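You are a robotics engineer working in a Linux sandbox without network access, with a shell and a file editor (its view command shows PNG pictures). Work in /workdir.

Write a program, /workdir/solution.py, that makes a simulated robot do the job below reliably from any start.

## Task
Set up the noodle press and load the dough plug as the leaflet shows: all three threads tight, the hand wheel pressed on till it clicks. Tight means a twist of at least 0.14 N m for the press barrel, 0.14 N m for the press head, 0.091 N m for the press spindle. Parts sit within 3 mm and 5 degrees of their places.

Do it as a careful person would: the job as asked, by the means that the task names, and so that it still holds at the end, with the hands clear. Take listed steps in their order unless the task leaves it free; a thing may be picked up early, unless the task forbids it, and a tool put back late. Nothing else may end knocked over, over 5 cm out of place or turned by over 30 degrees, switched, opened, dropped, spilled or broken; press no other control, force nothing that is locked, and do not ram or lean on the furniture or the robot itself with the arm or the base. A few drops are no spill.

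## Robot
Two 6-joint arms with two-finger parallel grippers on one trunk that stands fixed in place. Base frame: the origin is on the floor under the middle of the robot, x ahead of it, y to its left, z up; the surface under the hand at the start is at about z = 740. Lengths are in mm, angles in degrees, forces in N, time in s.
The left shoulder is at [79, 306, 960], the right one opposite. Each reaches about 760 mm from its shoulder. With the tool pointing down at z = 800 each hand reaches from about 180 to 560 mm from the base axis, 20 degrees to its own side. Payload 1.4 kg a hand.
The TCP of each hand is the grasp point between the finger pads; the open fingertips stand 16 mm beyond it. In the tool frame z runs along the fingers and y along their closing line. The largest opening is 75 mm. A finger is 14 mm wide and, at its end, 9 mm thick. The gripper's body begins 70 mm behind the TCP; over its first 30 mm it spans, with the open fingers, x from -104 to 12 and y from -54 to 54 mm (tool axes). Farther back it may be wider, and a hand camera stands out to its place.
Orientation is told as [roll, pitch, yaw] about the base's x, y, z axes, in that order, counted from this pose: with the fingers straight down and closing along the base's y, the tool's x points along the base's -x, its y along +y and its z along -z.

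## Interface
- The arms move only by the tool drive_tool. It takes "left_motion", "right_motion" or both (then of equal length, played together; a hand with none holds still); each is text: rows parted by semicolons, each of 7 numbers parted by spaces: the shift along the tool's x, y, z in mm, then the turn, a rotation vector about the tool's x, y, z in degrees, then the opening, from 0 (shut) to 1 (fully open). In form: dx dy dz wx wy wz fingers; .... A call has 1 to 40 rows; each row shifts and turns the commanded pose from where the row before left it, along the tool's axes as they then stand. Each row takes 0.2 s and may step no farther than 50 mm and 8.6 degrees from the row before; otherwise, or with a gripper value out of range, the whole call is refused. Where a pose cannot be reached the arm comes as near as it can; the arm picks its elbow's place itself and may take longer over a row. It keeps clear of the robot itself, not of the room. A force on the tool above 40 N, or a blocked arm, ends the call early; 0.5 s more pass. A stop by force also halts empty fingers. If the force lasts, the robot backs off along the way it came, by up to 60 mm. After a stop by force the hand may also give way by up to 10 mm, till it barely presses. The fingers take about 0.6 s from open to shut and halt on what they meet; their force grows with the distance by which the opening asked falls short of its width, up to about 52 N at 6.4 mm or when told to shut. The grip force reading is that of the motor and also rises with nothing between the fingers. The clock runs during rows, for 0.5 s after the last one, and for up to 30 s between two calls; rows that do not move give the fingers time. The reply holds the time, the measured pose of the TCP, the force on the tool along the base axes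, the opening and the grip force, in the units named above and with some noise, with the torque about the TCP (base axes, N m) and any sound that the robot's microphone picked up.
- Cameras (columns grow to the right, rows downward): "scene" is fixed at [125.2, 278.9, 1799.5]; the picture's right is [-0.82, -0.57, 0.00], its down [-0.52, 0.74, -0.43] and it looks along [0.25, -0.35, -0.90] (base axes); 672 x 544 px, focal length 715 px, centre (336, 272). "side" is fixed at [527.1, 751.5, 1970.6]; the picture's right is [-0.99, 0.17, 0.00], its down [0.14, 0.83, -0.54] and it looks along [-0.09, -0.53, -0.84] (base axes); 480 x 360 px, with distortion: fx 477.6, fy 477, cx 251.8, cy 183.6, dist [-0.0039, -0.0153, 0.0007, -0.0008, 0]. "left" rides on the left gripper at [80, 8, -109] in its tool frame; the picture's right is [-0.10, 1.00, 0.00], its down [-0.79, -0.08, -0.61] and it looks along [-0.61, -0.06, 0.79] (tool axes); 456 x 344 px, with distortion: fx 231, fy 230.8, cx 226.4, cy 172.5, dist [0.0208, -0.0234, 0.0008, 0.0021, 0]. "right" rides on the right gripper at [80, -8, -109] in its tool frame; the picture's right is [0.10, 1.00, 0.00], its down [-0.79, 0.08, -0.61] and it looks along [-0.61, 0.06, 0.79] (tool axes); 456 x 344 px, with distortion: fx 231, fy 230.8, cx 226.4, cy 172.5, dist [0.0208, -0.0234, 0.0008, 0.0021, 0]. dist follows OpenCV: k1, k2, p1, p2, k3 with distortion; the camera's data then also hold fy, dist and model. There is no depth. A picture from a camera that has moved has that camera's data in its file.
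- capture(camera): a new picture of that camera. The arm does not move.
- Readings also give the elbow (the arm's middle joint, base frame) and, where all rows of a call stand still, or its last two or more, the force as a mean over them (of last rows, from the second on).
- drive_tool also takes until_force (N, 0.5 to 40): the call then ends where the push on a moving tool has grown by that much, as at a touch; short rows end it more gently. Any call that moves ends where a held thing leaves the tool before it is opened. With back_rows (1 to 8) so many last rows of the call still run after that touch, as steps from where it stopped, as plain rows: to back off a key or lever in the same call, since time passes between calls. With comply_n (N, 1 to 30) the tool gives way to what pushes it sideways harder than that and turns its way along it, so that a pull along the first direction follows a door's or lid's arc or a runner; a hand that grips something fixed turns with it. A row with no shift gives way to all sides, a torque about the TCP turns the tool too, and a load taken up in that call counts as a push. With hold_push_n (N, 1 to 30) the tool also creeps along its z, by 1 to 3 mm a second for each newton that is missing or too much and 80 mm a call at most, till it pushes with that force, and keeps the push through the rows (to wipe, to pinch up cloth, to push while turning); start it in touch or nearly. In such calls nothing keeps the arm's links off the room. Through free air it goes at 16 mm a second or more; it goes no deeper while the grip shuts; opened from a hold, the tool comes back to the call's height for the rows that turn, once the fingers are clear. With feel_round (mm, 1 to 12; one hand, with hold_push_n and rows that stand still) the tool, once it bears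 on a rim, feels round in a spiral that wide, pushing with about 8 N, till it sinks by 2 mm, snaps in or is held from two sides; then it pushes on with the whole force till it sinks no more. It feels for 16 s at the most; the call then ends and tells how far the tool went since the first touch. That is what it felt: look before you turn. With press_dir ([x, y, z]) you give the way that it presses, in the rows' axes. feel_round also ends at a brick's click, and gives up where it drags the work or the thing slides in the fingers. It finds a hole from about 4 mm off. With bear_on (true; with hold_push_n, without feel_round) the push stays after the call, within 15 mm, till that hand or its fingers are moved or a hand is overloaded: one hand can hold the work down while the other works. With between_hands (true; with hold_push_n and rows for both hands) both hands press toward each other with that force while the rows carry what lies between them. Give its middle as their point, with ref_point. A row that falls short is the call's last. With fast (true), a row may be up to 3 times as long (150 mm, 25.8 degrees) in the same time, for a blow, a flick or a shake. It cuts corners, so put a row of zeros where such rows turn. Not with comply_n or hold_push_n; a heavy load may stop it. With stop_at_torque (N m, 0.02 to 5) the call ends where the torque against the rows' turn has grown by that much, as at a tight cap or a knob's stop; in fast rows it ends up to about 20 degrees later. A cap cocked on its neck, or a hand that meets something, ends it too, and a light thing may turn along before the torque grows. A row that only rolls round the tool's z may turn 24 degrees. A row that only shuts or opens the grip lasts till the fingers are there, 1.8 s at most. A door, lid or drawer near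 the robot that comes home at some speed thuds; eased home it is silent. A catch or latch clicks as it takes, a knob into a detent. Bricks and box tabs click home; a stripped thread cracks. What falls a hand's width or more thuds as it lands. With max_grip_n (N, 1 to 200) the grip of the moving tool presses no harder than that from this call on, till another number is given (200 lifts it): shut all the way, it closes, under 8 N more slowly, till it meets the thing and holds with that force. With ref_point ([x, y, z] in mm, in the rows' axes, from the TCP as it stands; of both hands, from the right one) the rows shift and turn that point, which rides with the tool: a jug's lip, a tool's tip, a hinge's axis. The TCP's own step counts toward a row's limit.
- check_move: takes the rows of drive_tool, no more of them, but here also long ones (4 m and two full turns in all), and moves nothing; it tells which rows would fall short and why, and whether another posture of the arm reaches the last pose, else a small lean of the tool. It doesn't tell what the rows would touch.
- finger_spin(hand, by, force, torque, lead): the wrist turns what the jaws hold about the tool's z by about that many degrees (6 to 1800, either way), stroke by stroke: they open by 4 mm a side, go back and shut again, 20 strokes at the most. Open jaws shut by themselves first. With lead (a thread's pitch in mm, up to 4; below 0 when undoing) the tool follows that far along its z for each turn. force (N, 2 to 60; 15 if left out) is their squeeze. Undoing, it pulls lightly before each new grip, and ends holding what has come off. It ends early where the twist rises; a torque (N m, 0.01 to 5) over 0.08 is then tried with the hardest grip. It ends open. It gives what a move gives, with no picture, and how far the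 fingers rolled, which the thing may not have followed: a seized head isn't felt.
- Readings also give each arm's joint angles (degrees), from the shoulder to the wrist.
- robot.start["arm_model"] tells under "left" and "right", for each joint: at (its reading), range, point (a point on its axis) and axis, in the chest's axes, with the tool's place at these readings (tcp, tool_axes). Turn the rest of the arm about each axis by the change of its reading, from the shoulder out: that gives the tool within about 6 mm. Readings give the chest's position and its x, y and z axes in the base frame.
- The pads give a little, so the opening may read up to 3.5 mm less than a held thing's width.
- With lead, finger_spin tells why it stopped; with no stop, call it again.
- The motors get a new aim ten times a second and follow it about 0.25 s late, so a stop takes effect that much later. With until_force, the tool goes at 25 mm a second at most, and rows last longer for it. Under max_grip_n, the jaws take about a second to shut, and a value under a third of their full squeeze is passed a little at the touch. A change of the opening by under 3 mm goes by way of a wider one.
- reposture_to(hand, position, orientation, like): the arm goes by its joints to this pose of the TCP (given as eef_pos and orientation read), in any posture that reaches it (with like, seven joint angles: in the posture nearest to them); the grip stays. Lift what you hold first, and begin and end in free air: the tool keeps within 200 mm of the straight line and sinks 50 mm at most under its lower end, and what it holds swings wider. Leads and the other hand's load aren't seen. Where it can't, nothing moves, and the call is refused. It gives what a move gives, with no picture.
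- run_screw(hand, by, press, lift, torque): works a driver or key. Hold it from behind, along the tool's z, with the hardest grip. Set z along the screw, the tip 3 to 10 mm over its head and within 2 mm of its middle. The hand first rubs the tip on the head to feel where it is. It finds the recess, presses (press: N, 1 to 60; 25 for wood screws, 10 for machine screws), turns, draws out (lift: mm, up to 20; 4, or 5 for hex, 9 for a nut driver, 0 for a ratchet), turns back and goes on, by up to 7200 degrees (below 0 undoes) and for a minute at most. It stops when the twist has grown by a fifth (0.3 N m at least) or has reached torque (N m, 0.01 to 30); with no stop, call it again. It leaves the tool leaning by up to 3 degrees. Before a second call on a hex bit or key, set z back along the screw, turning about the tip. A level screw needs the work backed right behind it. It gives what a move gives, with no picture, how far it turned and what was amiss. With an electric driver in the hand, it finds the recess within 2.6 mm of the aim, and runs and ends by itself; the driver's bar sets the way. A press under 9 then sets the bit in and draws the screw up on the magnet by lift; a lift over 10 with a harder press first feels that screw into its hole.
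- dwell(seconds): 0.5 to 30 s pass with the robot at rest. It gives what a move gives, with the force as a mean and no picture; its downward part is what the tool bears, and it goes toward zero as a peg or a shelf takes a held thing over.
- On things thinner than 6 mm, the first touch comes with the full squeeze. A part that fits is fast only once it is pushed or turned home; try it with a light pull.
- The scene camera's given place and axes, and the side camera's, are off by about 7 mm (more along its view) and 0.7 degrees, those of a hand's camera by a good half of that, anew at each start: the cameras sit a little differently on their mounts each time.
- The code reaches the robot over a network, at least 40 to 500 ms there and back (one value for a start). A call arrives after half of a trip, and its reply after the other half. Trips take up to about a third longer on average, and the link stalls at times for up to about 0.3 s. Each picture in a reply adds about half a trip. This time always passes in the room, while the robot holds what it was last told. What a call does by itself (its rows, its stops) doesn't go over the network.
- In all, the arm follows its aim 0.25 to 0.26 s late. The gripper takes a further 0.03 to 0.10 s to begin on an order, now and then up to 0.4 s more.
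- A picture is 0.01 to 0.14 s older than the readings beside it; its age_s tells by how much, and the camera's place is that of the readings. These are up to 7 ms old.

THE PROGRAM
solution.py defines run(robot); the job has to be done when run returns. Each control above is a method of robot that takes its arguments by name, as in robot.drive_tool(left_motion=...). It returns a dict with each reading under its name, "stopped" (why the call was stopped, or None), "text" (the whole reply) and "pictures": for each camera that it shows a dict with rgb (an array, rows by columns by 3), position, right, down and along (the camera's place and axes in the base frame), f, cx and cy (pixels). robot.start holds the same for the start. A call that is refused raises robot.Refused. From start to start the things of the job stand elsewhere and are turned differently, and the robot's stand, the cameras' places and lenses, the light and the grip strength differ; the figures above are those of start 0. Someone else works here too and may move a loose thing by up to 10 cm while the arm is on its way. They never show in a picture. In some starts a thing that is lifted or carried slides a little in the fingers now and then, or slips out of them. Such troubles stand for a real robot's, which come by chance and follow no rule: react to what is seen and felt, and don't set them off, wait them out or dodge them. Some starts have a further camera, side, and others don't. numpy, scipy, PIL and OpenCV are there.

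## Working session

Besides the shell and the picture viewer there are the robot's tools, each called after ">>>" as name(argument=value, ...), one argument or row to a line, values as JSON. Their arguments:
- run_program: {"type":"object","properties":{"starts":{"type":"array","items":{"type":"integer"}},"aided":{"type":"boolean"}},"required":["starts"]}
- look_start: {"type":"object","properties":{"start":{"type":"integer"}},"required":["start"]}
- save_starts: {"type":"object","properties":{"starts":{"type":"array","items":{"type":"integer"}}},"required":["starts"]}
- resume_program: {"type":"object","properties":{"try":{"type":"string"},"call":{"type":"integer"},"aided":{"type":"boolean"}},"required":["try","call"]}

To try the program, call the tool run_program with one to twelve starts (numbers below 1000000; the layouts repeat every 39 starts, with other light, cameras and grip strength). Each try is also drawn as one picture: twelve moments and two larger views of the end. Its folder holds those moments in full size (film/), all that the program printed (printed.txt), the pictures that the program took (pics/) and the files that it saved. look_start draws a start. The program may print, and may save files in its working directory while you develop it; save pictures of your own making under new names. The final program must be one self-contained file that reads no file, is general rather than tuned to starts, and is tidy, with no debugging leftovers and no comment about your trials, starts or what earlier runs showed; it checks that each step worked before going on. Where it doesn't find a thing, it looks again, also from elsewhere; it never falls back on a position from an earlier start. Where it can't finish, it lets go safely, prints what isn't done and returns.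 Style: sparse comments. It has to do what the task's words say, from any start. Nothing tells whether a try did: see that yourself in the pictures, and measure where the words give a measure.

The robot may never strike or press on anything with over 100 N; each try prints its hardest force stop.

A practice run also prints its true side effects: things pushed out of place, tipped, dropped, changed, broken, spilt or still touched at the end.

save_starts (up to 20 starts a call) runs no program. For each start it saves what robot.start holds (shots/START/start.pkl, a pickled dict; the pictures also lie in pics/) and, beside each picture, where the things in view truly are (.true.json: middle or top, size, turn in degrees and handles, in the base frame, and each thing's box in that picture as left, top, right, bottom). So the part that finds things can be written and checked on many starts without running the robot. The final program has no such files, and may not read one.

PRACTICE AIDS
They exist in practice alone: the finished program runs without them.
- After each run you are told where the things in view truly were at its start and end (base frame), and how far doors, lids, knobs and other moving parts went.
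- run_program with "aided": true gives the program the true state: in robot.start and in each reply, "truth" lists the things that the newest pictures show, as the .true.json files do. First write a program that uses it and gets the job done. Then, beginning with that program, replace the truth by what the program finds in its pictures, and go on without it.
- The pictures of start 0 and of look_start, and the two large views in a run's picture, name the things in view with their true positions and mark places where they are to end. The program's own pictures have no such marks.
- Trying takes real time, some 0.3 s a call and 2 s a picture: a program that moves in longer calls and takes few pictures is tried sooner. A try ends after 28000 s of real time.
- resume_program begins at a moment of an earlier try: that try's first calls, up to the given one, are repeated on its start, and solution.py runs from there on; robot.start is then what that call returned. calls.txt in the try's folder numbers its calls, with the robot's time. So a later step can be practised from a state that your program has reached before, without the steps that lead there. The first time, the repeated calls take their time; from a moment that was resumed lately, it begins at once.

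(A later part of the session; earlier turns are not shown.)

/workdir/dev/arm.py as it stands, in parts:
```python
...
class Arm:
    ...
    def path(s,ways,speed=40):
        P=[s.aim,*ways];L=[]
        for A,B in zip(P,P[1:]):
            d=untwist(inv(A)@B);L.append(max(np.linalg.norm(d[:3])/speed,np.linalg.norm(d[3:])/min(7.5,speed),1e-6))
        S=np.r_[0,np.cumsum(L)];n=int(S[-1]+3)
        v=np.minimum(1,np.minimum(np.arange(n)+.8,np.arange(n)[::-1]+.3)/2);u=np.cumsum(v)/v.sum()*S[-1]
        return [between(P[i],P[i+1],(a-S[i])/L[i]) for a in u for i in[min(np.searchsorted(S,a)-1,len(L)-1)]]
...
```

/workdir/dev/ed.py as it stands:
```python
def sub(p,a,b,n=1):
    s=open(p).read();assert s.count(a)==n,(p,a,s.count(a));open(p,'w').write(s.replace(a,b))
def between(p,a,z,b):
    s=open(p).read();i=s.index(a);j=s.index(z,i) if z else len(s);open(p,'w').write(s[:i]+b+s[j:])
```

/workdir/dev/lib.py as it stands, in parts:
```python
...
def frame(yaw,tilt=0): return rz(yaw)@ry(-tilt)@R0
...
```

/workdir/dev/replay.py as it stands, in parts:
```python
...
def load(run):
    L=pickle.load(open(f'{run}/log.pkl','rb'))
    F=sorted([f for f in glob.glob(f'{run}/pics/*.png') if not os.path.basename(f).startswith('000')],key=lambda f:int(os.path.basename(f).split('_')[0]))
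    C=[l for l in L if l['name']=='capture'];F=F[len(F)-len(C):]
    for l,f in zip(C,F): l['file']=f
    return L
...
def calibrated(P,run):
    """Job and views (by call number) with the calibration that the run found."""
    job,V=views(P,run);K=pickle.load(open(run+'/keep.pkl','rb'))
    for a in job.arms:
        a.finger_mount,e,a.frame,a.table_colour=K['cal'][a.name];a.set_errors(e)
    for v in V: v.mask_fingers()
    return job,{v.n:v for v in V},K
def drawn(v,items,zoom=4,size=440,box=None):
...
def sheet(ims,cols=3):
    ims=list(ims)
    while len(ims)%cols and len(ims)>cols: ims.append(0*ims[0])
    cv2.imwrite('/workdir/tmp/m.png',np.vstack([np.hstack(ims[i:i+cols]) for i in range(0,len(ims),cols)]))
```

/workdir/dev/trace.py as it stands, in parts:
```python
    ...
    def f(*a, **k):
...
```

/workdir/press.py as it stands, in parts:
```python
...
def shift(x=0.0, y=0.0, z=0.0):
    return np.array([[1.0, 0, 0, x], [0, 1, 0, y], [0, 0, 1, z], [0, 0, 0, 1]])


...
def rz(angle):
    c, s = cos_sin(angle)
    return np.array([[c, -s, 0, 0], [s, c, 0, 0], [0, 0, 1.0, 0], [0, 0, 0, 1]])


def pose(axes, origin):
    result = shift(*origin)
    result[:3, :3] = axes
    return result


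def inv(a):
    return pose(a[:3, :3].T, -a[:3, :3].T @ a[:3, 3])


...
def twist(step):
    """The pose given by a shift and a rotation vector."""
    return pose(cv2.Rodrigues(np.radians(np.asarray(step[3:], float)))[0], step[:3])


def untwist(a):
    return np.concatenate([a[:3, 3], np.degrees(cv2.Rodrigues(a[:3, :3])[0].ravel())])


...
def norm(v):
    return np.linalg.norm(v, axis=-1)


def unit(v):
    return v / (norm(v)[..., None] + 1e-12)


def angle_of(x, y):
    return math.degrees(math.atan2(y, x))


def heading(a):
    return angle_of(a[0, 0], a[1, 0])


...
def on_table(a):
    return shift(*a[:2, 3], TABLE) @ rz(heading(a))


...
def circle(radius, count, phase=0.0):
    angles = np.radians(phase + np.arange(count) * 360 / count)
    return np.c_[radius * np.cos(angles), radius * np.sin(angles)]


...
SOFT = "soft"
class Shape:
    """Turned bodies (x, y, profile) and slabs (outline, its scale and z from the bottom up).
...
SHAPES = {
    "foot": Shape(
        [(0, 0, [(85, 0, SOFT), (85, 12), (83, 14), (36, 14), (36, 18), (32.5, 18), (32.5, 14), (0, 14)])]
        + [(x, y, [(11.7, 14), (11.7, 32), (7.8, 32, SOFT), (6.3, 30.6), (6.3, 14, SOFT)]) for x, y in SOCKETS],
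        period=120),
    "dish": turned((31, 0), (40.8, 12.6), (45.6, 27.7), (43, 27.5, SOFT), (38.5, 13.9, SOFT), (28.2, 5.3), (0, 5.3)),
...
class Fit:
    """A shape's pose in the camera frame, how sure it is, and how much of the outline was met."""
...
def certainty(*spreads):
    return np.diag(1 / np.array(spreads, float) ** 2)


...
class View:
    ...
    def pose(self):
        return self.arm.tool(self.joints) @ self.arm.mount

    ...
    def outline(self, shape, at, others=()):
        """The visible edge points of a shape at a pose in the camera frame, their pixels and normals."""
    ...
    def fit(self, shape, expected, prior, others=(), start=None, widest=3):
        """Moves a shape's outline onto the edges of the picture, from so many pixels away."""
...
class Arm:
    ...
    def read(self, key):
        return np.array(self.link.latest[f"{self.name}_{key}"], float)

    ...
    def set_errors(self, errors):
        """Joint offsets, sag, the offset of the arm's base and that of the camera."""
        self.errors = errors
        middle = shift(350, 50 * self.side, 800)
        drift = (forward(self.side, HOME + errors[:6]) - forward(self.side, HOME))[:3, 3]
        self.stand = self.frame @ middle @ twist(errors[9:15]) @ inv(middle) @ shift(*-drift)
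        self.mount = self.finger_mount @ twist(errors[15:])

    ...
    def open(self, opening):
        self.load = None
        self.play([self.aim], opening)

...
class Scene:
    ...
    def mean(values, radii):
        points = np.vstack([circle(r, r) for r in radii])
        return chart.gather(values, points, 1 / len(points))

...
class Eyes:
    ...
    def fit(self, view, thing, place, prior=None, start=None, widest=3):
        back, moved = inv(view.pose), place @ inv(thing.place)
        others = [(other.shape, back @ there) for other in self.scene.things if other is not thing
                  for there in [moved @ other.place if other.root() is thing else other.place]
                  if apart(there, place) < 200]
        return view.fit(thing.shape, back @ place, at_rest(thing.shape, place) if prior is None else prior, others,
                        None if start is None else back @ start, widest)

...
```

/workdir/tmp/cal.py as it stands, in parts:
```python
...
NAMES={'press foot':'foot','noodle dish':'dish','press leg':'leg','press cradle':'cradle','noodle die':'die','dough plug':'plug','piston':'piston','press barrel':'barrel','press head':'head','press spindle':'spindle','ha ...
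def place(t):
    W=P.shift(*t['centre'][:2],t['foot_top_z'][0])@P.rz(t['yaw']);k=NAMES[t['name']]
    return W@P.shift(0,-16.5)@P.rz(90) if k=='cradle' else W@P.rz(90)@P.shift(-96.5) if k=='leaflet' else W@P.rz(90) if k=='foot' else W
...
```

```bash
cd /workdir && echo 37; grep -n "TROUBLE\|!!\|========\|prepare\|calibrate" runs/037_start37/trace.txt | cut -c1-210 | head -40; sed -n 3,20p runs/037_start37/trace.txt | cut -c1-150; echo 25; sed -n 1,18p runs/037_start25/trace.txt | cut -c1-200 | grep "calib\|prep\|spindle"; awk '/======== spindle/{p=1} p' runs/037_start25/trace.txt | grep -v "  suspects" | head -8 | cut -c1-200
```

```text
37
1:  35   53.5   calibrate right n11 [4 9 9 2 46 4 6 2 9 7 2] [0.0 0.8 -0.1 -1.5 -0.4 -1.9 -0.2 0.0 -0.1 0.0 -0.0 -1.5 -0.2 -0.6 -0.0 0.1 0.4 -0.4 -0.1 -0.0 -0.0]
2:  70  121.1   calibrate left n13 [10 0 4 5 10 6 5 4 6 3 4 7 3] [0.0 1.1 0.8 0.1 -0.5 -0.6 -0.2 0.1 0.2 -0.0 -0.0 -1.8 -0.0 -1.0 -0.0 -0.4 0.2 -0.2 -0.2 -0.1 -0.0]
3: 160  317.2   prepare cpu86 leaflet [642.0 52.5 740.0] y0 l0.0 platform 162
18: 160  317.2 fit_part ======== dish cpu86
34: 190  378.0 fit_part ======== leg cpu94
50: 224  438.8 fit_part ======== leg cpu97
66: 257  502.0 fit_part ======== leg cpu103
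82: 286  557.6 fit_part ======== cradle cpu109
97: 319  624.8 fit_part ======== die cpu119
114: 351  686.2 fit_part ======== barrel cpu127
150: 423  837.1 fit_part ======== plug cpu138
167: 459  908.1 fit_part ======== piston cpu144
174: 474  939.6   load q0.79/103 best0.82 of 81  !! slid d [0.1 0.4 0.5 -0.2 -1.7 -0.2] [414.6 52.3 954.4] y-7 l0.8 true[412 53 955] t1 err[2.6 -0.7 -0.6]
182: 490  971.0 fit_part ======== head cpu151
224: 572 1149.8 search !! spindle cpu160
319: 727 1700.4   search !! True [615.4 336.3 739.0] y-0 l0.3 true[613 334 740] t0 err[2.4 2.3 -1.0] cpu380
320: 727 1700.4 fit_part ======== spindle cpu380
357: 803 1883.0 fit_part ======== wheel cpu389
362: 815 1903.3   load q0.80/86 best0.83 of 81  !! slid d [-7.6 -4.9 3.9 -0.7 1.5 -4.4] [534.7 -167.9 775.5] y6 l2.6 true[540 -165 770] t1 err[-5.3 -2.9 5.5]
374: 836 1960.5   sink !! False off[1.3 0.8 10.1] F[-2 -1 6] Mz-0.03 w52.8 z1008.8 true[424 57 981] t2 err[-6.3 -4.8 3.2]
378: 840 1972.1     play 11 !! topped in row 11 (right hand): the arm was blocked F[-0 1 1] Mz-0.04 w52.5 z989.0 q5 3 lag[0.0 0.0 0.0 0.0 0.0 0.0] true[433 66 948] t48 err[-3.0 -1.7 16.2]
379: 840 1972.1 feel_round TROUBLE the right arm stopped in row 11 (right hand): the arm was blocked; the commanded pose is now the measured one
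380: 840 1972.1 snap TROUBLE the right arm stopped in row 11 (right hand): the arm was blocked; the commanded pose is now the measured one
381: 840 1972.1 put TROUBLE the right arm stopped in row 11 (right hand): the arm was blocked; the commanded pose is now the measured one
382: 840 1972.1 transfer TROUBLE the right arm stopped in row 11 (right hand): the arm was blocked; the commanded pose is now the measured one
383: 840 1972.1 recover !! wheel true[433 66 948] t48 err[-16.9 -13.1 40.3]
384: 841 1974.0 put !! halt [368.3 -105.8 740.0] y0 l0.0
385: 843 1979.7   load q0.62/99 best0.79 of 81  !! slid d [6.8 4.7 12.5 14.6 -21.6 1.0] [362.1 -115.2 789.4] y-1 l22.9 true[358 -117 758] t53 err[4.1 1.8 31.4]
386: 850 1993.2   load q0.40/67 best0.71 of 81  !! slid d [9.8 8.5 -19.0 2.5 -2.0 14.2] [370.7 -106.6 741.8] y14 l1.1 true[360 -118 733] t78 err[10.7 11.4 8.8]
392: 866 2026.2 look_for !! spindle
395: 871 2038.3 look_for !! wheel
400: 879 2051.2 search !! wheel cpu407
458: 973 2403.4   search !! True [428.4 594.6 735.6] y52 l1.3 true[358 -113 736] t90 err[70.4 707.6 -0.4] cpu557
459: 973 2403.4   close_in !! False
461: 975 2409.2 look_for !! wheel
463: 977 2411.8   close_in !! False
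465: 979 2414.9 look_for !! wheel
467: 981 2418.1   close_in !! False
469: 983 2423.7 look_for !! wheel
471: 985 2429.2   close_in !! False
 160  317.2   prepare cpu86 leaflet [642.0 52.5 740.0] y0 l0.0 platform 162
      foot [415.3 50.5 740.0] y3 l0.0 true[415 49 740] t0 err[0.3 1.5 0.0]
      rack [571.9 315.1 740.0] y82 l0.0 true[570 313 740] t0 err[1.9 2.1 0.0]
      head [484.7 -282.6 740.0] y-0 l0.0 true[484 -282 740] t0 err[0.7 -0.6 0.0]
      piston [564.3 56.5 740.0] y-0 l0.0 true[562 58 740] t0 err[2.3 -1.5 0.0]
      die [368.3 -105.8 740.0] y-0 l0.0 true[369 -106 740] t0 err[-0.7 0.2 0.0]
      cradle [387.0 406.8 740.0] y85 l0.0 true[386 406 740] t0 err[0.9 1.1 0.0]
      dish [363.2 222.5 740.0] y-0 l0.0 true[361 219 740] t0 err[2.2 3.5 0.0]
      saucer [363.8 -331.5 740.0] y0 l0.0 true[364 -330 740] t0 err[-0.2 -1.5 0.0]
      barrel [451.1 -112.6 740.0] y0 l0.0 true[452 -113 740] t0 err[-0.9 0.4 0.0]
      wheel [545.6 -162.4 740.0] y9 l0.0 true[543 -163 740] t0 err[2.6 0.6 0.0]
      plug [356.9 -202.9 740.0] y0 l0.0 true[357 -203 740] t0 err[-0.1 0.1 0.0]
      leg [580.8 388.7 746.0] y82 l0.0 true[581 387 746] t0 err[-0.2 1.7 0.0]
      leg [566.2 289.8 746.0] y82 l0.0 true[566 289 746] t0 err[0.2 0.8 0.0]
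      leg [573.5 339.7 746.0] y82 l0.0 true[573 338 746] t0 err[0.5 1.7 0.0]
 160  317.2 fit_part ======== dish cpu86
 162  328.9   track dish True q0.88/214 [360.2 217.8 739.7] y-0 l0.6 true[361 219 740] t0 err[-0.8 -1.2 -0.3]
 162  328.9   track foot True q0.80/516 [414.4 47.0 739.6] y3 l0.3 true[415 49 740] t0 err[-0.6 -2.0 -0.4]
25
  35   56.3   calibrate right n12 [2 339 2 4 11 1 1 1 2 4 6 7] [0.0 0.4 0.1 2.0 -2.2 -0.6 -0.1 -0.1 0.1 0.0 0.0 -2.7 -0.2 -0.7 0.0 0.3 0.1 -0.6 -0.2 0.0 -0.0]
  70  118.7   calibrate left n12 [3 6 20 10 9 1 4 11 4 3 4 1] [-0.0 1.3 -0.5 -4.3 -0.5 1.8 -0.2 -0.3 -0.1 0.1 0.1 -1.8 -0.5 -0.7 0.0 -0.2 -0.1 -1.1 -0.1 0.0 0.0]
 168  333.6   prepare cpu90 leaflet [639.5 -235.4 740.0] y3 l0.0 platform 156
      spindle [745.4 144.5 740.0] y-0 l0.0 true[752 139 740] t0 err[-6.6 5.5 0.0]
 541 1151.5 fit_part ======== spindle cpu171
 541 1151.5 take_hold TROUBLE the spindle could not be reached
 541 1151.5 transfer TROUBLE the spindle could not be reached
 541 1151.5 recover !! spindle true[752 139 740] t0 err[-1.7 3.6 0.9]
 543 1154.8 look_for !! head
 545 1158.9   track head True q0.84/206 [392.7 -225.8 905.7] y114 l0.2 true[394 -226 906] t0 err[-1.3 0.2 -0.3]
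 545 1158.9 search !! spindle cpu172
 552 1179.2   examine q0.38/120 best0.72 of 6 [748.4 147.6 740.4] y-0 l0.3
```

```bash
cd /workdir && cat tmp/v.py; cat tmp/wf.py; grep -B3 " snap " runs/03[2457]_start*/trace.txt | grep " sink \| snap " | cut -c1-130 | sed 's/runs.//;s/.trace.txt//' | awk '{print $1,$4,$5,$6,$7,$8,$9}' | paste - - | cut -c1-150
```

```text
import sys;sys.path[:0]=['/workdir','/workdir/dev']
import press as P,numpy as np,replay,cv2
ims=[]
for a in sys.argv[1:]:
    run,ns=a.split(':');job,V,K=replay.calibrated(P,'runs/'+run.replace('_','_start'))
    for n in map(int,ns.split(',')):
        v=V[n];im=cv2.resize((255*(v.rgb[:,:,::-1]/255)**.75).astype(np.uint8),None,fx=1.4,fy=1.4,interpolation=cv2.INTER_CUBIC);seen=set()
        for f in K['fits']:
            if f[0]==n and f[1] not in seen:
                seen.add(f[1])
                for u,w in v.outline(P.SHAPES[f[1]],f[3])[1]: cv2.circle(im,(int((u+.5)*1.4),int((w+.5)*1.4)),1,(0,255,0),-1)
        cv2.putText(im,run+' %d'%n,(5,18),0,.6,(0,255,255),2);ims.append(im)
replay.sheet(ims,3)
import sys;sys.path[:0]=['/workdir','/workdir/dev']
import press as P,numpy as np,replay,cv2,pickle
S=pickle.load(open('tmp/wheel.pkl','rb'));S=S[:32:2]+S[32::6];SOFT=P.SOFT
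def mk(p):
    R,A,lo,hi,sc,top,hr,sb,bot=map(float,p);o=P.circle(1,48)*(R-A*np.cos(np.arange(48)*np.pi/4))[:,None]
    return P.Shape([(0,0,[(hr,0),(hr,12,SOFT)])],[(o,[(sb,bot),(1,lo),(1,hi),(sc,top)])],[(0,0,28,14,27)],period=60)
at=[s[3] for s in S]
def ev(sh,update=False,w=1.3):
    F=[s[2].fit(sh,a,P.certainty(4,4,4,4,4,5),widest=w) for s,a in zip(S,at)]
    if update: at[:]=[f.pose for f in F]
    return np.array([f.quality for f in F])
def multi(sh):
    for i,s in enumerate(S[:17]):
        at[i]=max((s[2].fit(sh,P.shift(*P.unit(at[i][:3,3])*d)@at[i]@P.rz(y),P.certainty(4,4,4,3,3,5),widest=4) for y in range(0,60,10) for d in (-8,0,8,16)),key=P.Fit.merit).pose
np.set_printoptions(suppress=True,precision=2,linewidth=200)
print(ev(P.SHAPES['wheel']))
p=np.array([26.3,2,14.15,22.55,.82,26,10,.9,12]);multi(mk(p));b=ev(mk(p),True);print(b)
st=np.array([0,.2,.4,.4,.02,.4,.25,.03,.5])
for it in range(6):
    for i in range(1,9):
        for sg in (1,-1):
            q=p.copy();q[i]+=sg*st[i];c=ev(mk(q))
            if c.mean()>b.mean(): p=q;b=ev(mk(p),True);break
    print(p,b.mean())
    if it==1: multi(mk(p));b=ev(mk(p),True)
    if it>1: st=st*.6
print(b);print(np.array([P.untwist(P.inv(s[3])@a) for s,a in zip(S,at)])[16:].mean(0))
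replay.sheet([replay.drawn(S[i][2],[(mk(p),at[i])]) for i in (0,4,9,11,13,17,22,30)],4)
032_start0- sink True off[1.4 1.0 -2.2] F[2	032_start0: snap True true[457 -86 970] t1
032_start10- sink True off[0.5 -0.2 -0.7] F[0	032_start10: snap True true[282 -118 971] t0
032_start11- sink True off[-0.4 -0.1 -1.8] F[1	032_start11: snap True true[375 -31 971] t0
032_start12- sink True off[-0.3 -0.5 -2.5] F[1	032_start12: snap True true[324 -30 971] t0
032_start2- sink True off[0.4 0.8 -4.7] F[-2	032_start2: snap True true[431 -40 971] t0
032_start6- sink True off[0.5 0.7 -2.2] F[2	032_start6: snap True true[364 -207 970] t1
032_start7- sink True off[0.7 0.1 -1.8] F[0	032_start7: snap True true[465 -73 970] t1
034_start1- sink True off[-0.3 -0.4 -1.6] F[2	034_start1: snap True true[337 0 970] t1
034_start13- sink True off[0.3 0.2 -2.3] F[2	034_start13: snap True true[408 -81 971] t0
034_start16- sink True off[-0.3 0.0 -2.1] F[0	034_start16: snap True true[366 -198 970] t1
034_start17- sink True off[-0.2 -0.3 -1.3] F[0	034_start17: snap True true[328 -32 970] t1
034_start19- sink True off[0.4 -0.6 -2.2] F[0	034_start19: snap True true[322 -136 971] t0
034_start4- sink True off[-1.0 0.3 -0.7] F[-1	034_start4: snap True true[295 34 970] t1
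034_start8- sink True off[1.4 0.8 -2.6] F[3	034_start8: snap True true[483 -173 971] t0
035_start14- sink True off[1.7 1.3 -2.5] F[1	035_start14: snap True true[394 -54 970] t0
035_start15- sink True off[-0.1 0.4 -2.2] F[3	035_start15: snap True true[419 -73 970] t1
035_start18- sink True off[0.9 -1.8 -4.6] F[-0	035_start18: snap True true[521 22 971] t0
035_start20- sink True off[0.8 0.5 -2.8] F[1	035_start20: snap True true[360 -70 970] t1
035_start21- sink True off[-0.4 0.1 -1.9] F[2	035_start21: snap True true[394 -105 971] t0
035_start22- sink True off[0.0 0.7 -1.7] F[0	035_start22: snap True true[272 -82 970] t1
035_start23- sink True off[0.6 -0.3 -1.7] F[0	035_start23: snap True true[271 -3 970] t1
035_start3- sink True off[0.0 0.7 -3.0] F[1	035_start3: snap True true[300 -39 970] t1
035_start33- sink True off[-0.0 0.1 -1.2] F[1	035_start33: snap True true[380 -10 971] t0
035_start5- sink True off[-0.3 1.1 -1.8] F[2	035_start5: snap True true[354 15 971] t0
035_start9- sink True off[1.0 0.4 -2.0] F[1	035_start9: snap True true[444 -120 971] t0
037_start18: snap TROUBLE the right arm stopped	037_start24- sink True off[-0.7 0.0 -1.8] F[1
037_start24: snap True true[423 -133 971] t0	037_start26- sink True off[-0.2 0.3 -0.3] F[-0
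037_start26: snap True true[283 -39 970] t0	037_start27- sink True off[0.0 0.8 -2.1] F[1
037_start27: snap True true[293 -118 971] t0	037_start28- sink True off[-0.0 1.2 -1.9] F[2
037_start28: snap True true[331 -38 970] t0	037_start29- sink True off[-0.7 0.3 -1.5] F[2
037_start29: snap True true[400 32 971] t0	037_start30- sink True off[0.0 -0.4 -2.0] F[2
037_start30: snap True true[291 -49 971] t0	037_start31- sink True off[0.1 0.5 -0.9] F[0
037_start31: snap True true[402 -165 971] t0	037_start32- sink True off[0.5 -0.9 -2.4] F[1
037_start32: snap True true[303 -179 971] t0	037_start34- sink True off[0.5 -0.1 -1.8] F[0
037_start34: snap True true[354 -131 971] t0	037_start37: snap TROUBLE the right arm stopped
```

```bash
cd /workdir && cat > tmp/w1.py <<'EOF'
import sys;sys.path[:0]=['/workdir','/workdir/dev']
import press as P,numpy as np,replay,cv2
ims=[]
for a in sys.argv[1:]:
    run,ns=a.split(':');job,V,K=replay.calibrated(P,'runs/'+run.replace('_','_start'))
    for n in map(int,ns.split(',')):
        v=V[n];f=[f for f in K['fits'] if f[0]==n and f[1]=='wheel'][0]
        rgb=v.rgb;v.rgb=(255*(rgb/255.)**.65).astype(np.uint8)
        ims.append(replay.drawn(v,[(P.SHAPES['wheel'],f[3])],6,460))
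        px=v.outline(P.SHAPES['wheel'],f[3])[1];c=(px.min(0)+px.max(0))/2;r=max(45,(px.max(0)-px.min(0)).max()/2+10)
        ims.append(cv2.resize(v.rgb[int(c[1]-r):int(c[1]+r),int(c[0]-r):int(c[0]+r),::-1],(460,460),interpolation=cv2.INTER_CUBIC))
replay.sheet(ims,4)
EOF
python tmp/w1.py 037_18:654,659,667 037_37:810,815,825
```

```text
(no output)
```

View /workdir/tmp/m.png

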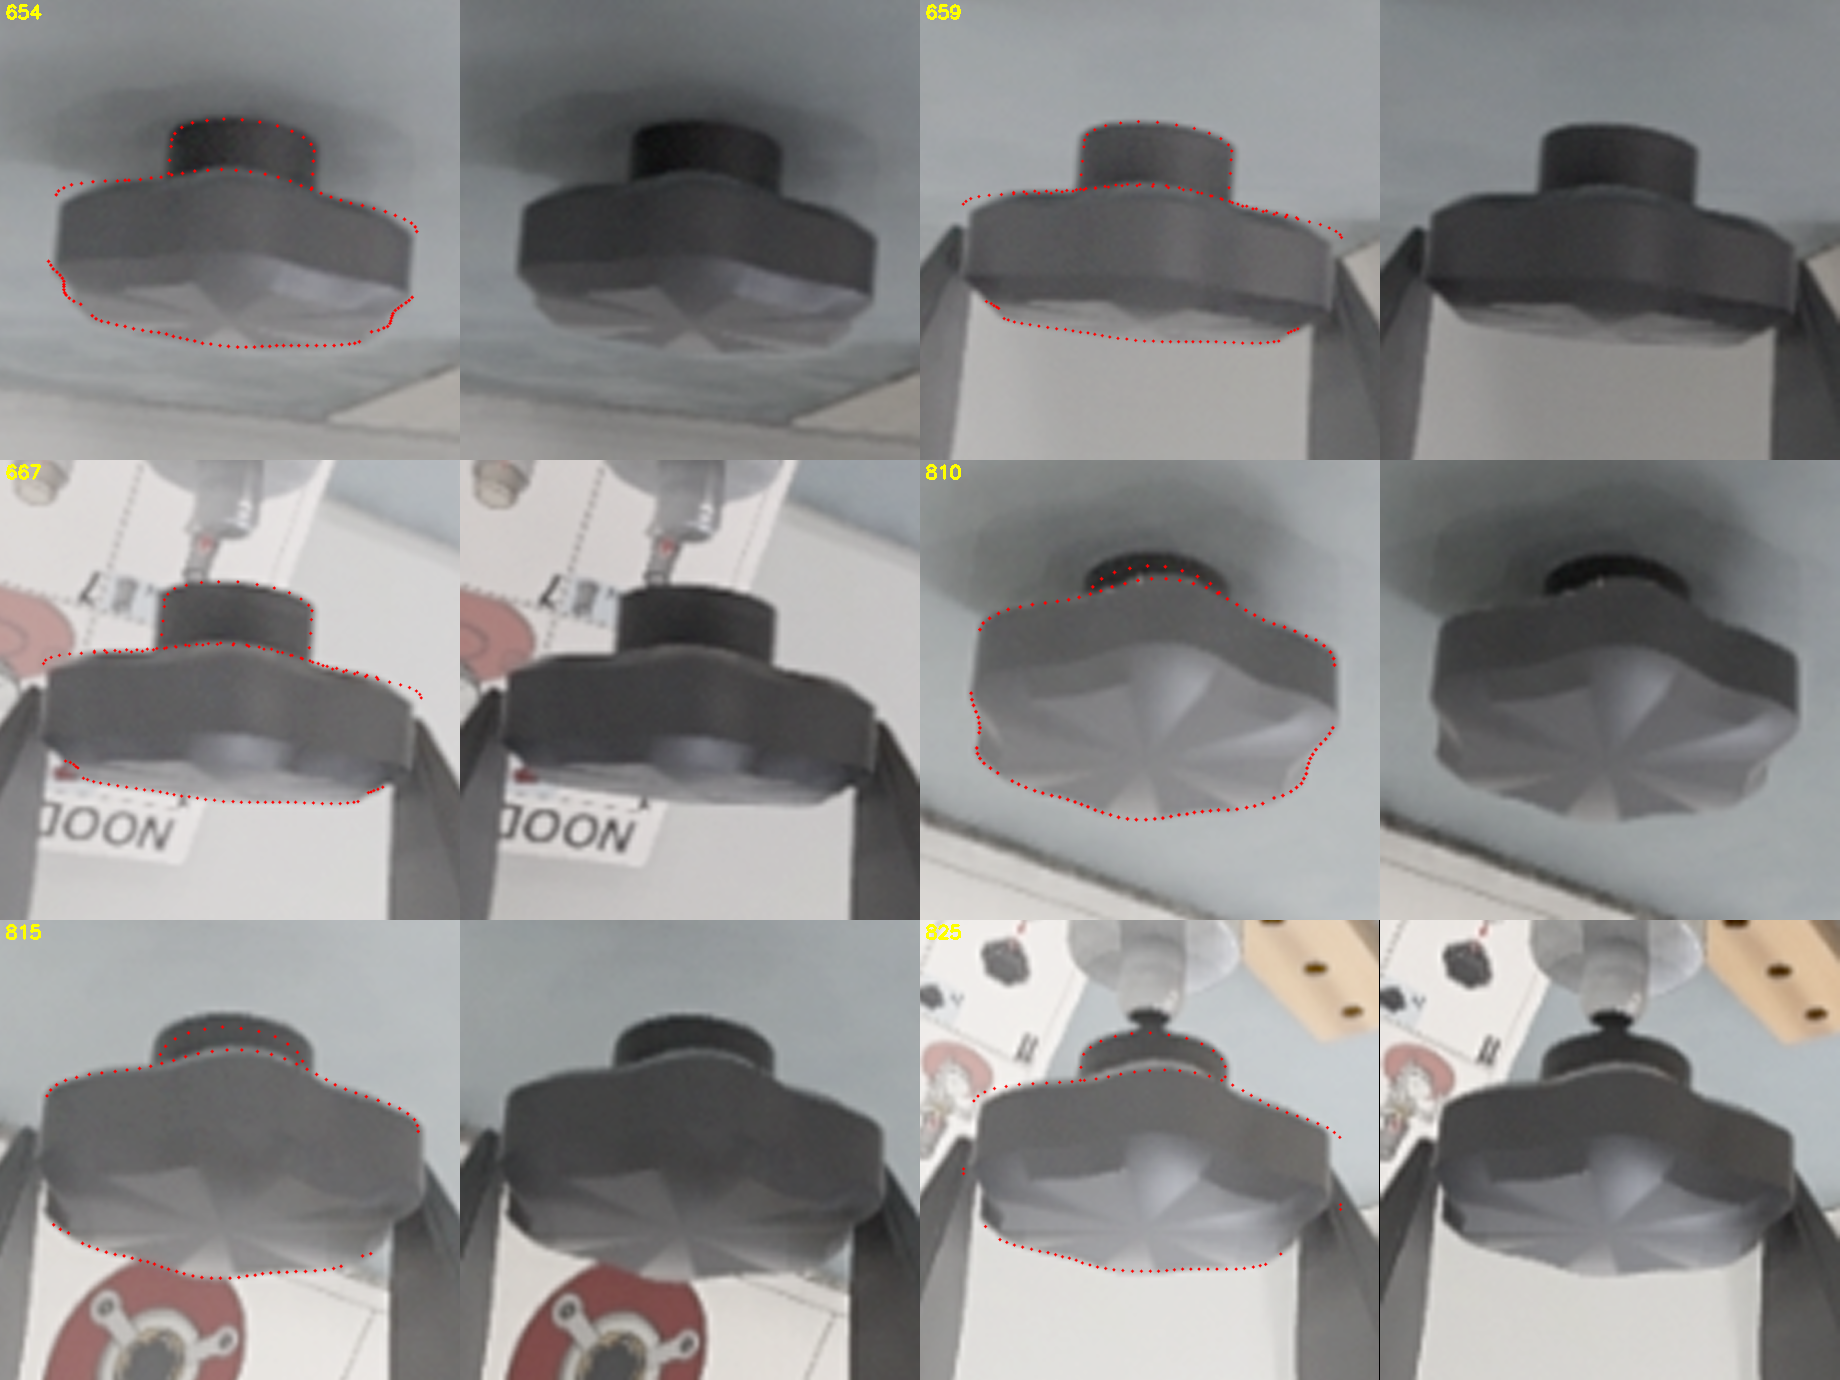

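```bash
cd /workdir && python - <<'EOF'
import sys; sys.path.insert(0,'dev')
from ed import *
sub('dev/replay.py',"=K['cal'][a.name];a.set_errors(e)\n","""=K['cal'][a.name];a.set_errors(e)
        if int(os.path.basename(run)[:3])<37: m=P.shift(350,50*a.side,800);a.stand=a.frame@m@P.twist(e[9:15])@P.inv(m)
""")
import json,glob
for f in glob.glob('shots/0/**/*.true.json',recursive=True)[:1]:
    d=json.load(open(f));print([t for t in (d if isinstance(d,list) else d.get('things')) if 'wheel' in t['name']])
EOF
cat > tmp/wd.py <<'EOF'
import sys,glob,re,pickle;sys.path[:0]=['/workdir','/workdir/dev','/workdir/tmp']
import press as P,numpy as np,replay
from cal import NAMES,place
S=[]
for run in sorted(sum((glob.glob(f'runs/{r}_start*') for r in sys.argv[2:]),[])):
    T=open(run+'/trace.txt').read()
    if '======== wheel' not in T: continue
    job,V,K=replay.calibrated(P,run);T=T[T.index('======== wheel'):].splitlines();held=False;nh=0
    for l in T[1:]:
        w=l.split()
        if len(w)<4 or not w[0].isdigit(): continue
        n=int(w[0])
        if 'TROUBLE' in l or '!! False' in l: break
        kind='table' if w[2]=='track' and w[3]=='wheel' and w[4]=='True' else 'held' if w[2]=='load' else 'check' if w[2]=='check' else None
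        if not kind or n not in V: continue
        if kind=='held':
            nh+=1
            if nh>2: continue
        v=V[n];f=[f for f in K['fits'] if f[0]==n and f[1]=='wheel']
        tr=[place(t) for t in v.truth or [] if NAMES.get(t['name'])=='wheel']
        if not f or not tr: continue
        sp=[v.pose@g[3] for g in K['fits'] if g[0]==n and g[1]=='spindle']
        v.arm.link=None
        S.append(dict(run=run[5:],n=n,kind=kind,view=v,fit=f[0][3],true=tr[0]))
    print(run,len(S),flush=True)
pickle.dump(S,open(sys.argv[1],'wb'))
EOF
(python tmp/wd.py tmp/wd1.pkl 035 >tmp/o1 & python tmp/wd.py tmp/wd2.pkl 037 034 >tmp/o2; wait); tail -n 2 tmp/o1 tmp/o2
```

```text
[{'name': 'hand wheel', 'centre': [553.0, -372.0, 753.0], 'size': [54.0, 54.0, 27.0], 'yaw': -79.0, 'tilt': 0, 'foot_top_z': [740.0, 767.0], 'box': [182, 95, 199, 110]}]
==> tmp/o1 <==
runs/035_start5 47
runs/035_start9 52

==> tmp/o2 <==
runs/037_start34 80
runs/037_start37 84
```

```bash
cd /workdir && cat > tmp/wf2.py <<'EOF'
import sys;sys.path[:0]=['/workdir','/workdir/dev']
import press as P,numpy as np,replay,cv2,pickle
from press import *
S=pickle.load(open('tmp/wd1.pkl','rb'))+pickle.load(open('tmp/wd2.pkl','rb'))
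for s in S:
    v=s['view'];w=v.pose@s['fit'];s['el']=angle_of(norm((v.pose-w)[:2,3]),(v.pose-w)[2,3])
S=[s for s in S if s['kind']=='table' or s['kind']=='held' and s['el']<25]
def mk(p):
    R,A,lo,hi,sc,top,hr,sb,bot,rho=map(float,p);o=circle(1,48)*(R-A-A*np.cos(np.arange(48)*np.pi/4))[:,None]
    return Shape([(0,0,[(hr,0),(hr,bot,SOFT)])]+[(x,y,[(rho,lo,SOFT),(rho,hi,SOFT)]) for x,y in circle(R-rho,6,30)],[(o,[(sb,bot),(1,lo),(1,hi),(sc,top)])],[(0,0,28,14,27)],period=60)
for s in S:
    v=s['view'];w=v.pose@s['fit']
    s['exp']=inv(v.pose)@(on_table(w) if s['kind']=='table' else shift(*s['true'][:3,3])@rz(heading(w)));s['at']=s['exp']
    s['prior']=certainty(5,5,.5,.6,.6,8) if s['kind']=='table' else certainty(3,3,1.5,1.5,1.5,8)
def ev(sh,update=False,w=1.3):
    F=[s['view'].fit(sh,s['exp'],s['prior'],(),s['at'],w) for s in S]
    if update:
        for s,f in zip(S,F): s['at']=f.pose
    return np.array([f.quality-(lambda d:d@s['prior']@d)(untwist(inv(s['exp'])@f.pose))/400 for s,f in zip(S,F)])
def multi(sh):
    for s in S:
        s['at']=max((s['view'].fit(sh,s['exp'],s['prior'],(),s['exp']@shift(*d*unit(inv(s['exp'])[:3,3]*[1,1,0]))@rz(y),3) for y in (-8,0,8) for d in (-4,0,4)),key=Fit.merit).pose
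np.set_printoptions(suppress=True,precision=2,linewidth=200)
if __name__=='__main__':
  p=np.array(eval(sys.argv[1]),float);multi(mk(p));b=ev(mk(p),True);print(len(S),b.mean())
  st=np.array([.3,.2,.5,.5,.025,.4,.25,.04,.5,0])
  for it in range(7):
    for i in range(9):
        for sg in (1,-1):
            q=p.copy();q[i]+=sg*st[i];c=ev(mk(q))
            if c.mean()>b.mean(): p=q;b=ev(mk(p),True);break
    print(p,b.mean(),flush=True)
    if it in(1,3): multi(mk(p));b=ev(mk(p),True)
    if it>2: st=st*.6
  for s,c in zip(S,b):
    if s['el']<32: print(s['run'],s['n'],s['kind'],round(s['el']),c.round(2),(s['view'].pose@s['at']-s['true'])[:3,3])
  L=sorted(S,key=lambda s:s['el'])
  replay.sheet([replay.drawn(s['view'],[(mk(p),s['at'])]) for s in L[::len(L)//12][:12]],4)
EOF
(python tmp/wf2.py "[27,1.7,14.5,23,.84,26.5,10.5,.85,12.5,8.5]" > tmp/o1 & sleep 1; python tmp/wf2.py "[28,1.7,13.75,22.7,.84,25.6,10.75,.87,12.5,8.5]" > tmp/o2; wait); cat tmp/o1; head -8 tmp/o2
```

```text
59 0.7713526655138844
[27.3   1.5  14.   23.5   0.86 26.5  10.75  0.89 12.5   8.5 ] 0.8168520161562247
[27.3   1.5  14.   23.5   0.86 26.5  11.    0.89 12.5   8.5 ] 0.8173031402919337
[27.3   1.5  14.   23.5   0.86 26.5  11.25  0.89 12.5   8.5 ] 0.8178894924328808
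[27.6   1.7  14.   23.5   0.86 26.5  11.5   0.89 12.5   8.5 ] 0.8253804889078418
[27.6   1.7  14.   23.8   0.86 26.5  11.5   0.89 12.5   8.5 ] 0.825839120723363
[27.6   1.77 14.18 23.8   0.86 26.64 11.41  0.89 12.5   8.5 ] 0.8270752707932711
[27.66  1.77 14.18 23.8   0.86 26.64 11.46  0.89 12.5   8.5 ] 0.8275149531560492
035_start18 699 table 22 0.82 [12.37 -3.21  0.1 ]
037_start18 647 table 22 0.82 [ 0.32 -0.74  0.48]
037_start18 654 table 20 0.78 [ 0.32 -3.09  0.47]
037_start18 659 held 18 0.82 [-0.89 -2.49  2.15]
037_start18 662 held 19 0.81 [2.11 1.33 1.87]
037_start37 810 table 32 0.84 [0.49 1.32 1.14]
59 0.8194110632015384
[28.    1.7  13.75 22.7   0.86 25.6  11.    0.91 12.5   8.5 ] 0.8213762994008846
[28.    1.9  13.25 22.7   0.86 25.6  11.25  0.95 12.5   8.5 ] 0.8235369362863943
[28.    1.9  13.25 22.7   0.86 25.6  11.5   0.95 12.5   8.5 ] 0.8231644424781048
[28.    1.9  13.25 22.7   0.86 25.6  11.75  0.95 12.5   8.5 ] 0.824068066093824
[28.    1.9  13.25 22.7   0.86 25.6  11.9   0.93 12.2   8.5 ] 0.8243721502177256
[28.    1.9  13.07 22.7   0.86 25.6  11.9   0.93 12.2   8.5 ] 0.8244541350887945
[28.    1.9  13.07 22.7   0.86 25.6  11.9   0.93 12.2   8.5 ] 0.8244541350887945
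```

```bash
cd /workdir && sed -i 's/replay.drawn(s\[.view.\],\[(mk(p),s\[.at.\])\])/replay.drawn(s["view"],[(mk(p),s["at"])],6,460)/' tmp/wf2.py && python tmp/wf2.py "[27.5,1.9,14.2,23.8,.86,26.7,12,.87,12.6,8.5]"
```

```text
59 0.8216443860108389
[27.8   1.9  14.2  23.8   0.86 26.7  11.75  0.87 12.6   8.5 ] 0.8271377193580794
[27.8   1.9  14.2  23.8   0.86 26.7  11.5   0.87 12.6   8.5 ] 0.8271927787308733
[27.8   1.9  14.2  23.8   0.86 26.7  11.5   0.87 12.6   8.5 ] 0.8273482188268356
[27.8   1.9  14.2  23.8   0.86 26.7  11.5   0.87 12.6   8.5 ] 0.8273482188268356
[27.8   1.9  14.2  23.8   0.86 26.46 11.65  0.87 12.6   8.5 ] 0.8274111331537054
[27.8   1.9  14.2  23.8   0.86 26.46 11.65  0.87 12.6   8.5 ] 0.8274111331537054
[27.8   1.9  14.31 23.8   0.86 26.46 11.65  0.87 12.6   8.5 ] 0.8276595374054663
035_start18 699 table 22 0.82 [12.52 -3.18  0.09]
037_start18 647 table 22 0.81 [ 0.47 -0.7   0.47]
037_start18 654 table 20 0.77 [ 0.65 -3.04  0.39]
037_start18 659 held 18 0.8 [-0.44 -2.33  2.11]
037_start18 662 held 19 0.82 [2.46 1.65 1.81]
037_start37 810 table 32 0.84 [0.66 1.49 1.15]
```

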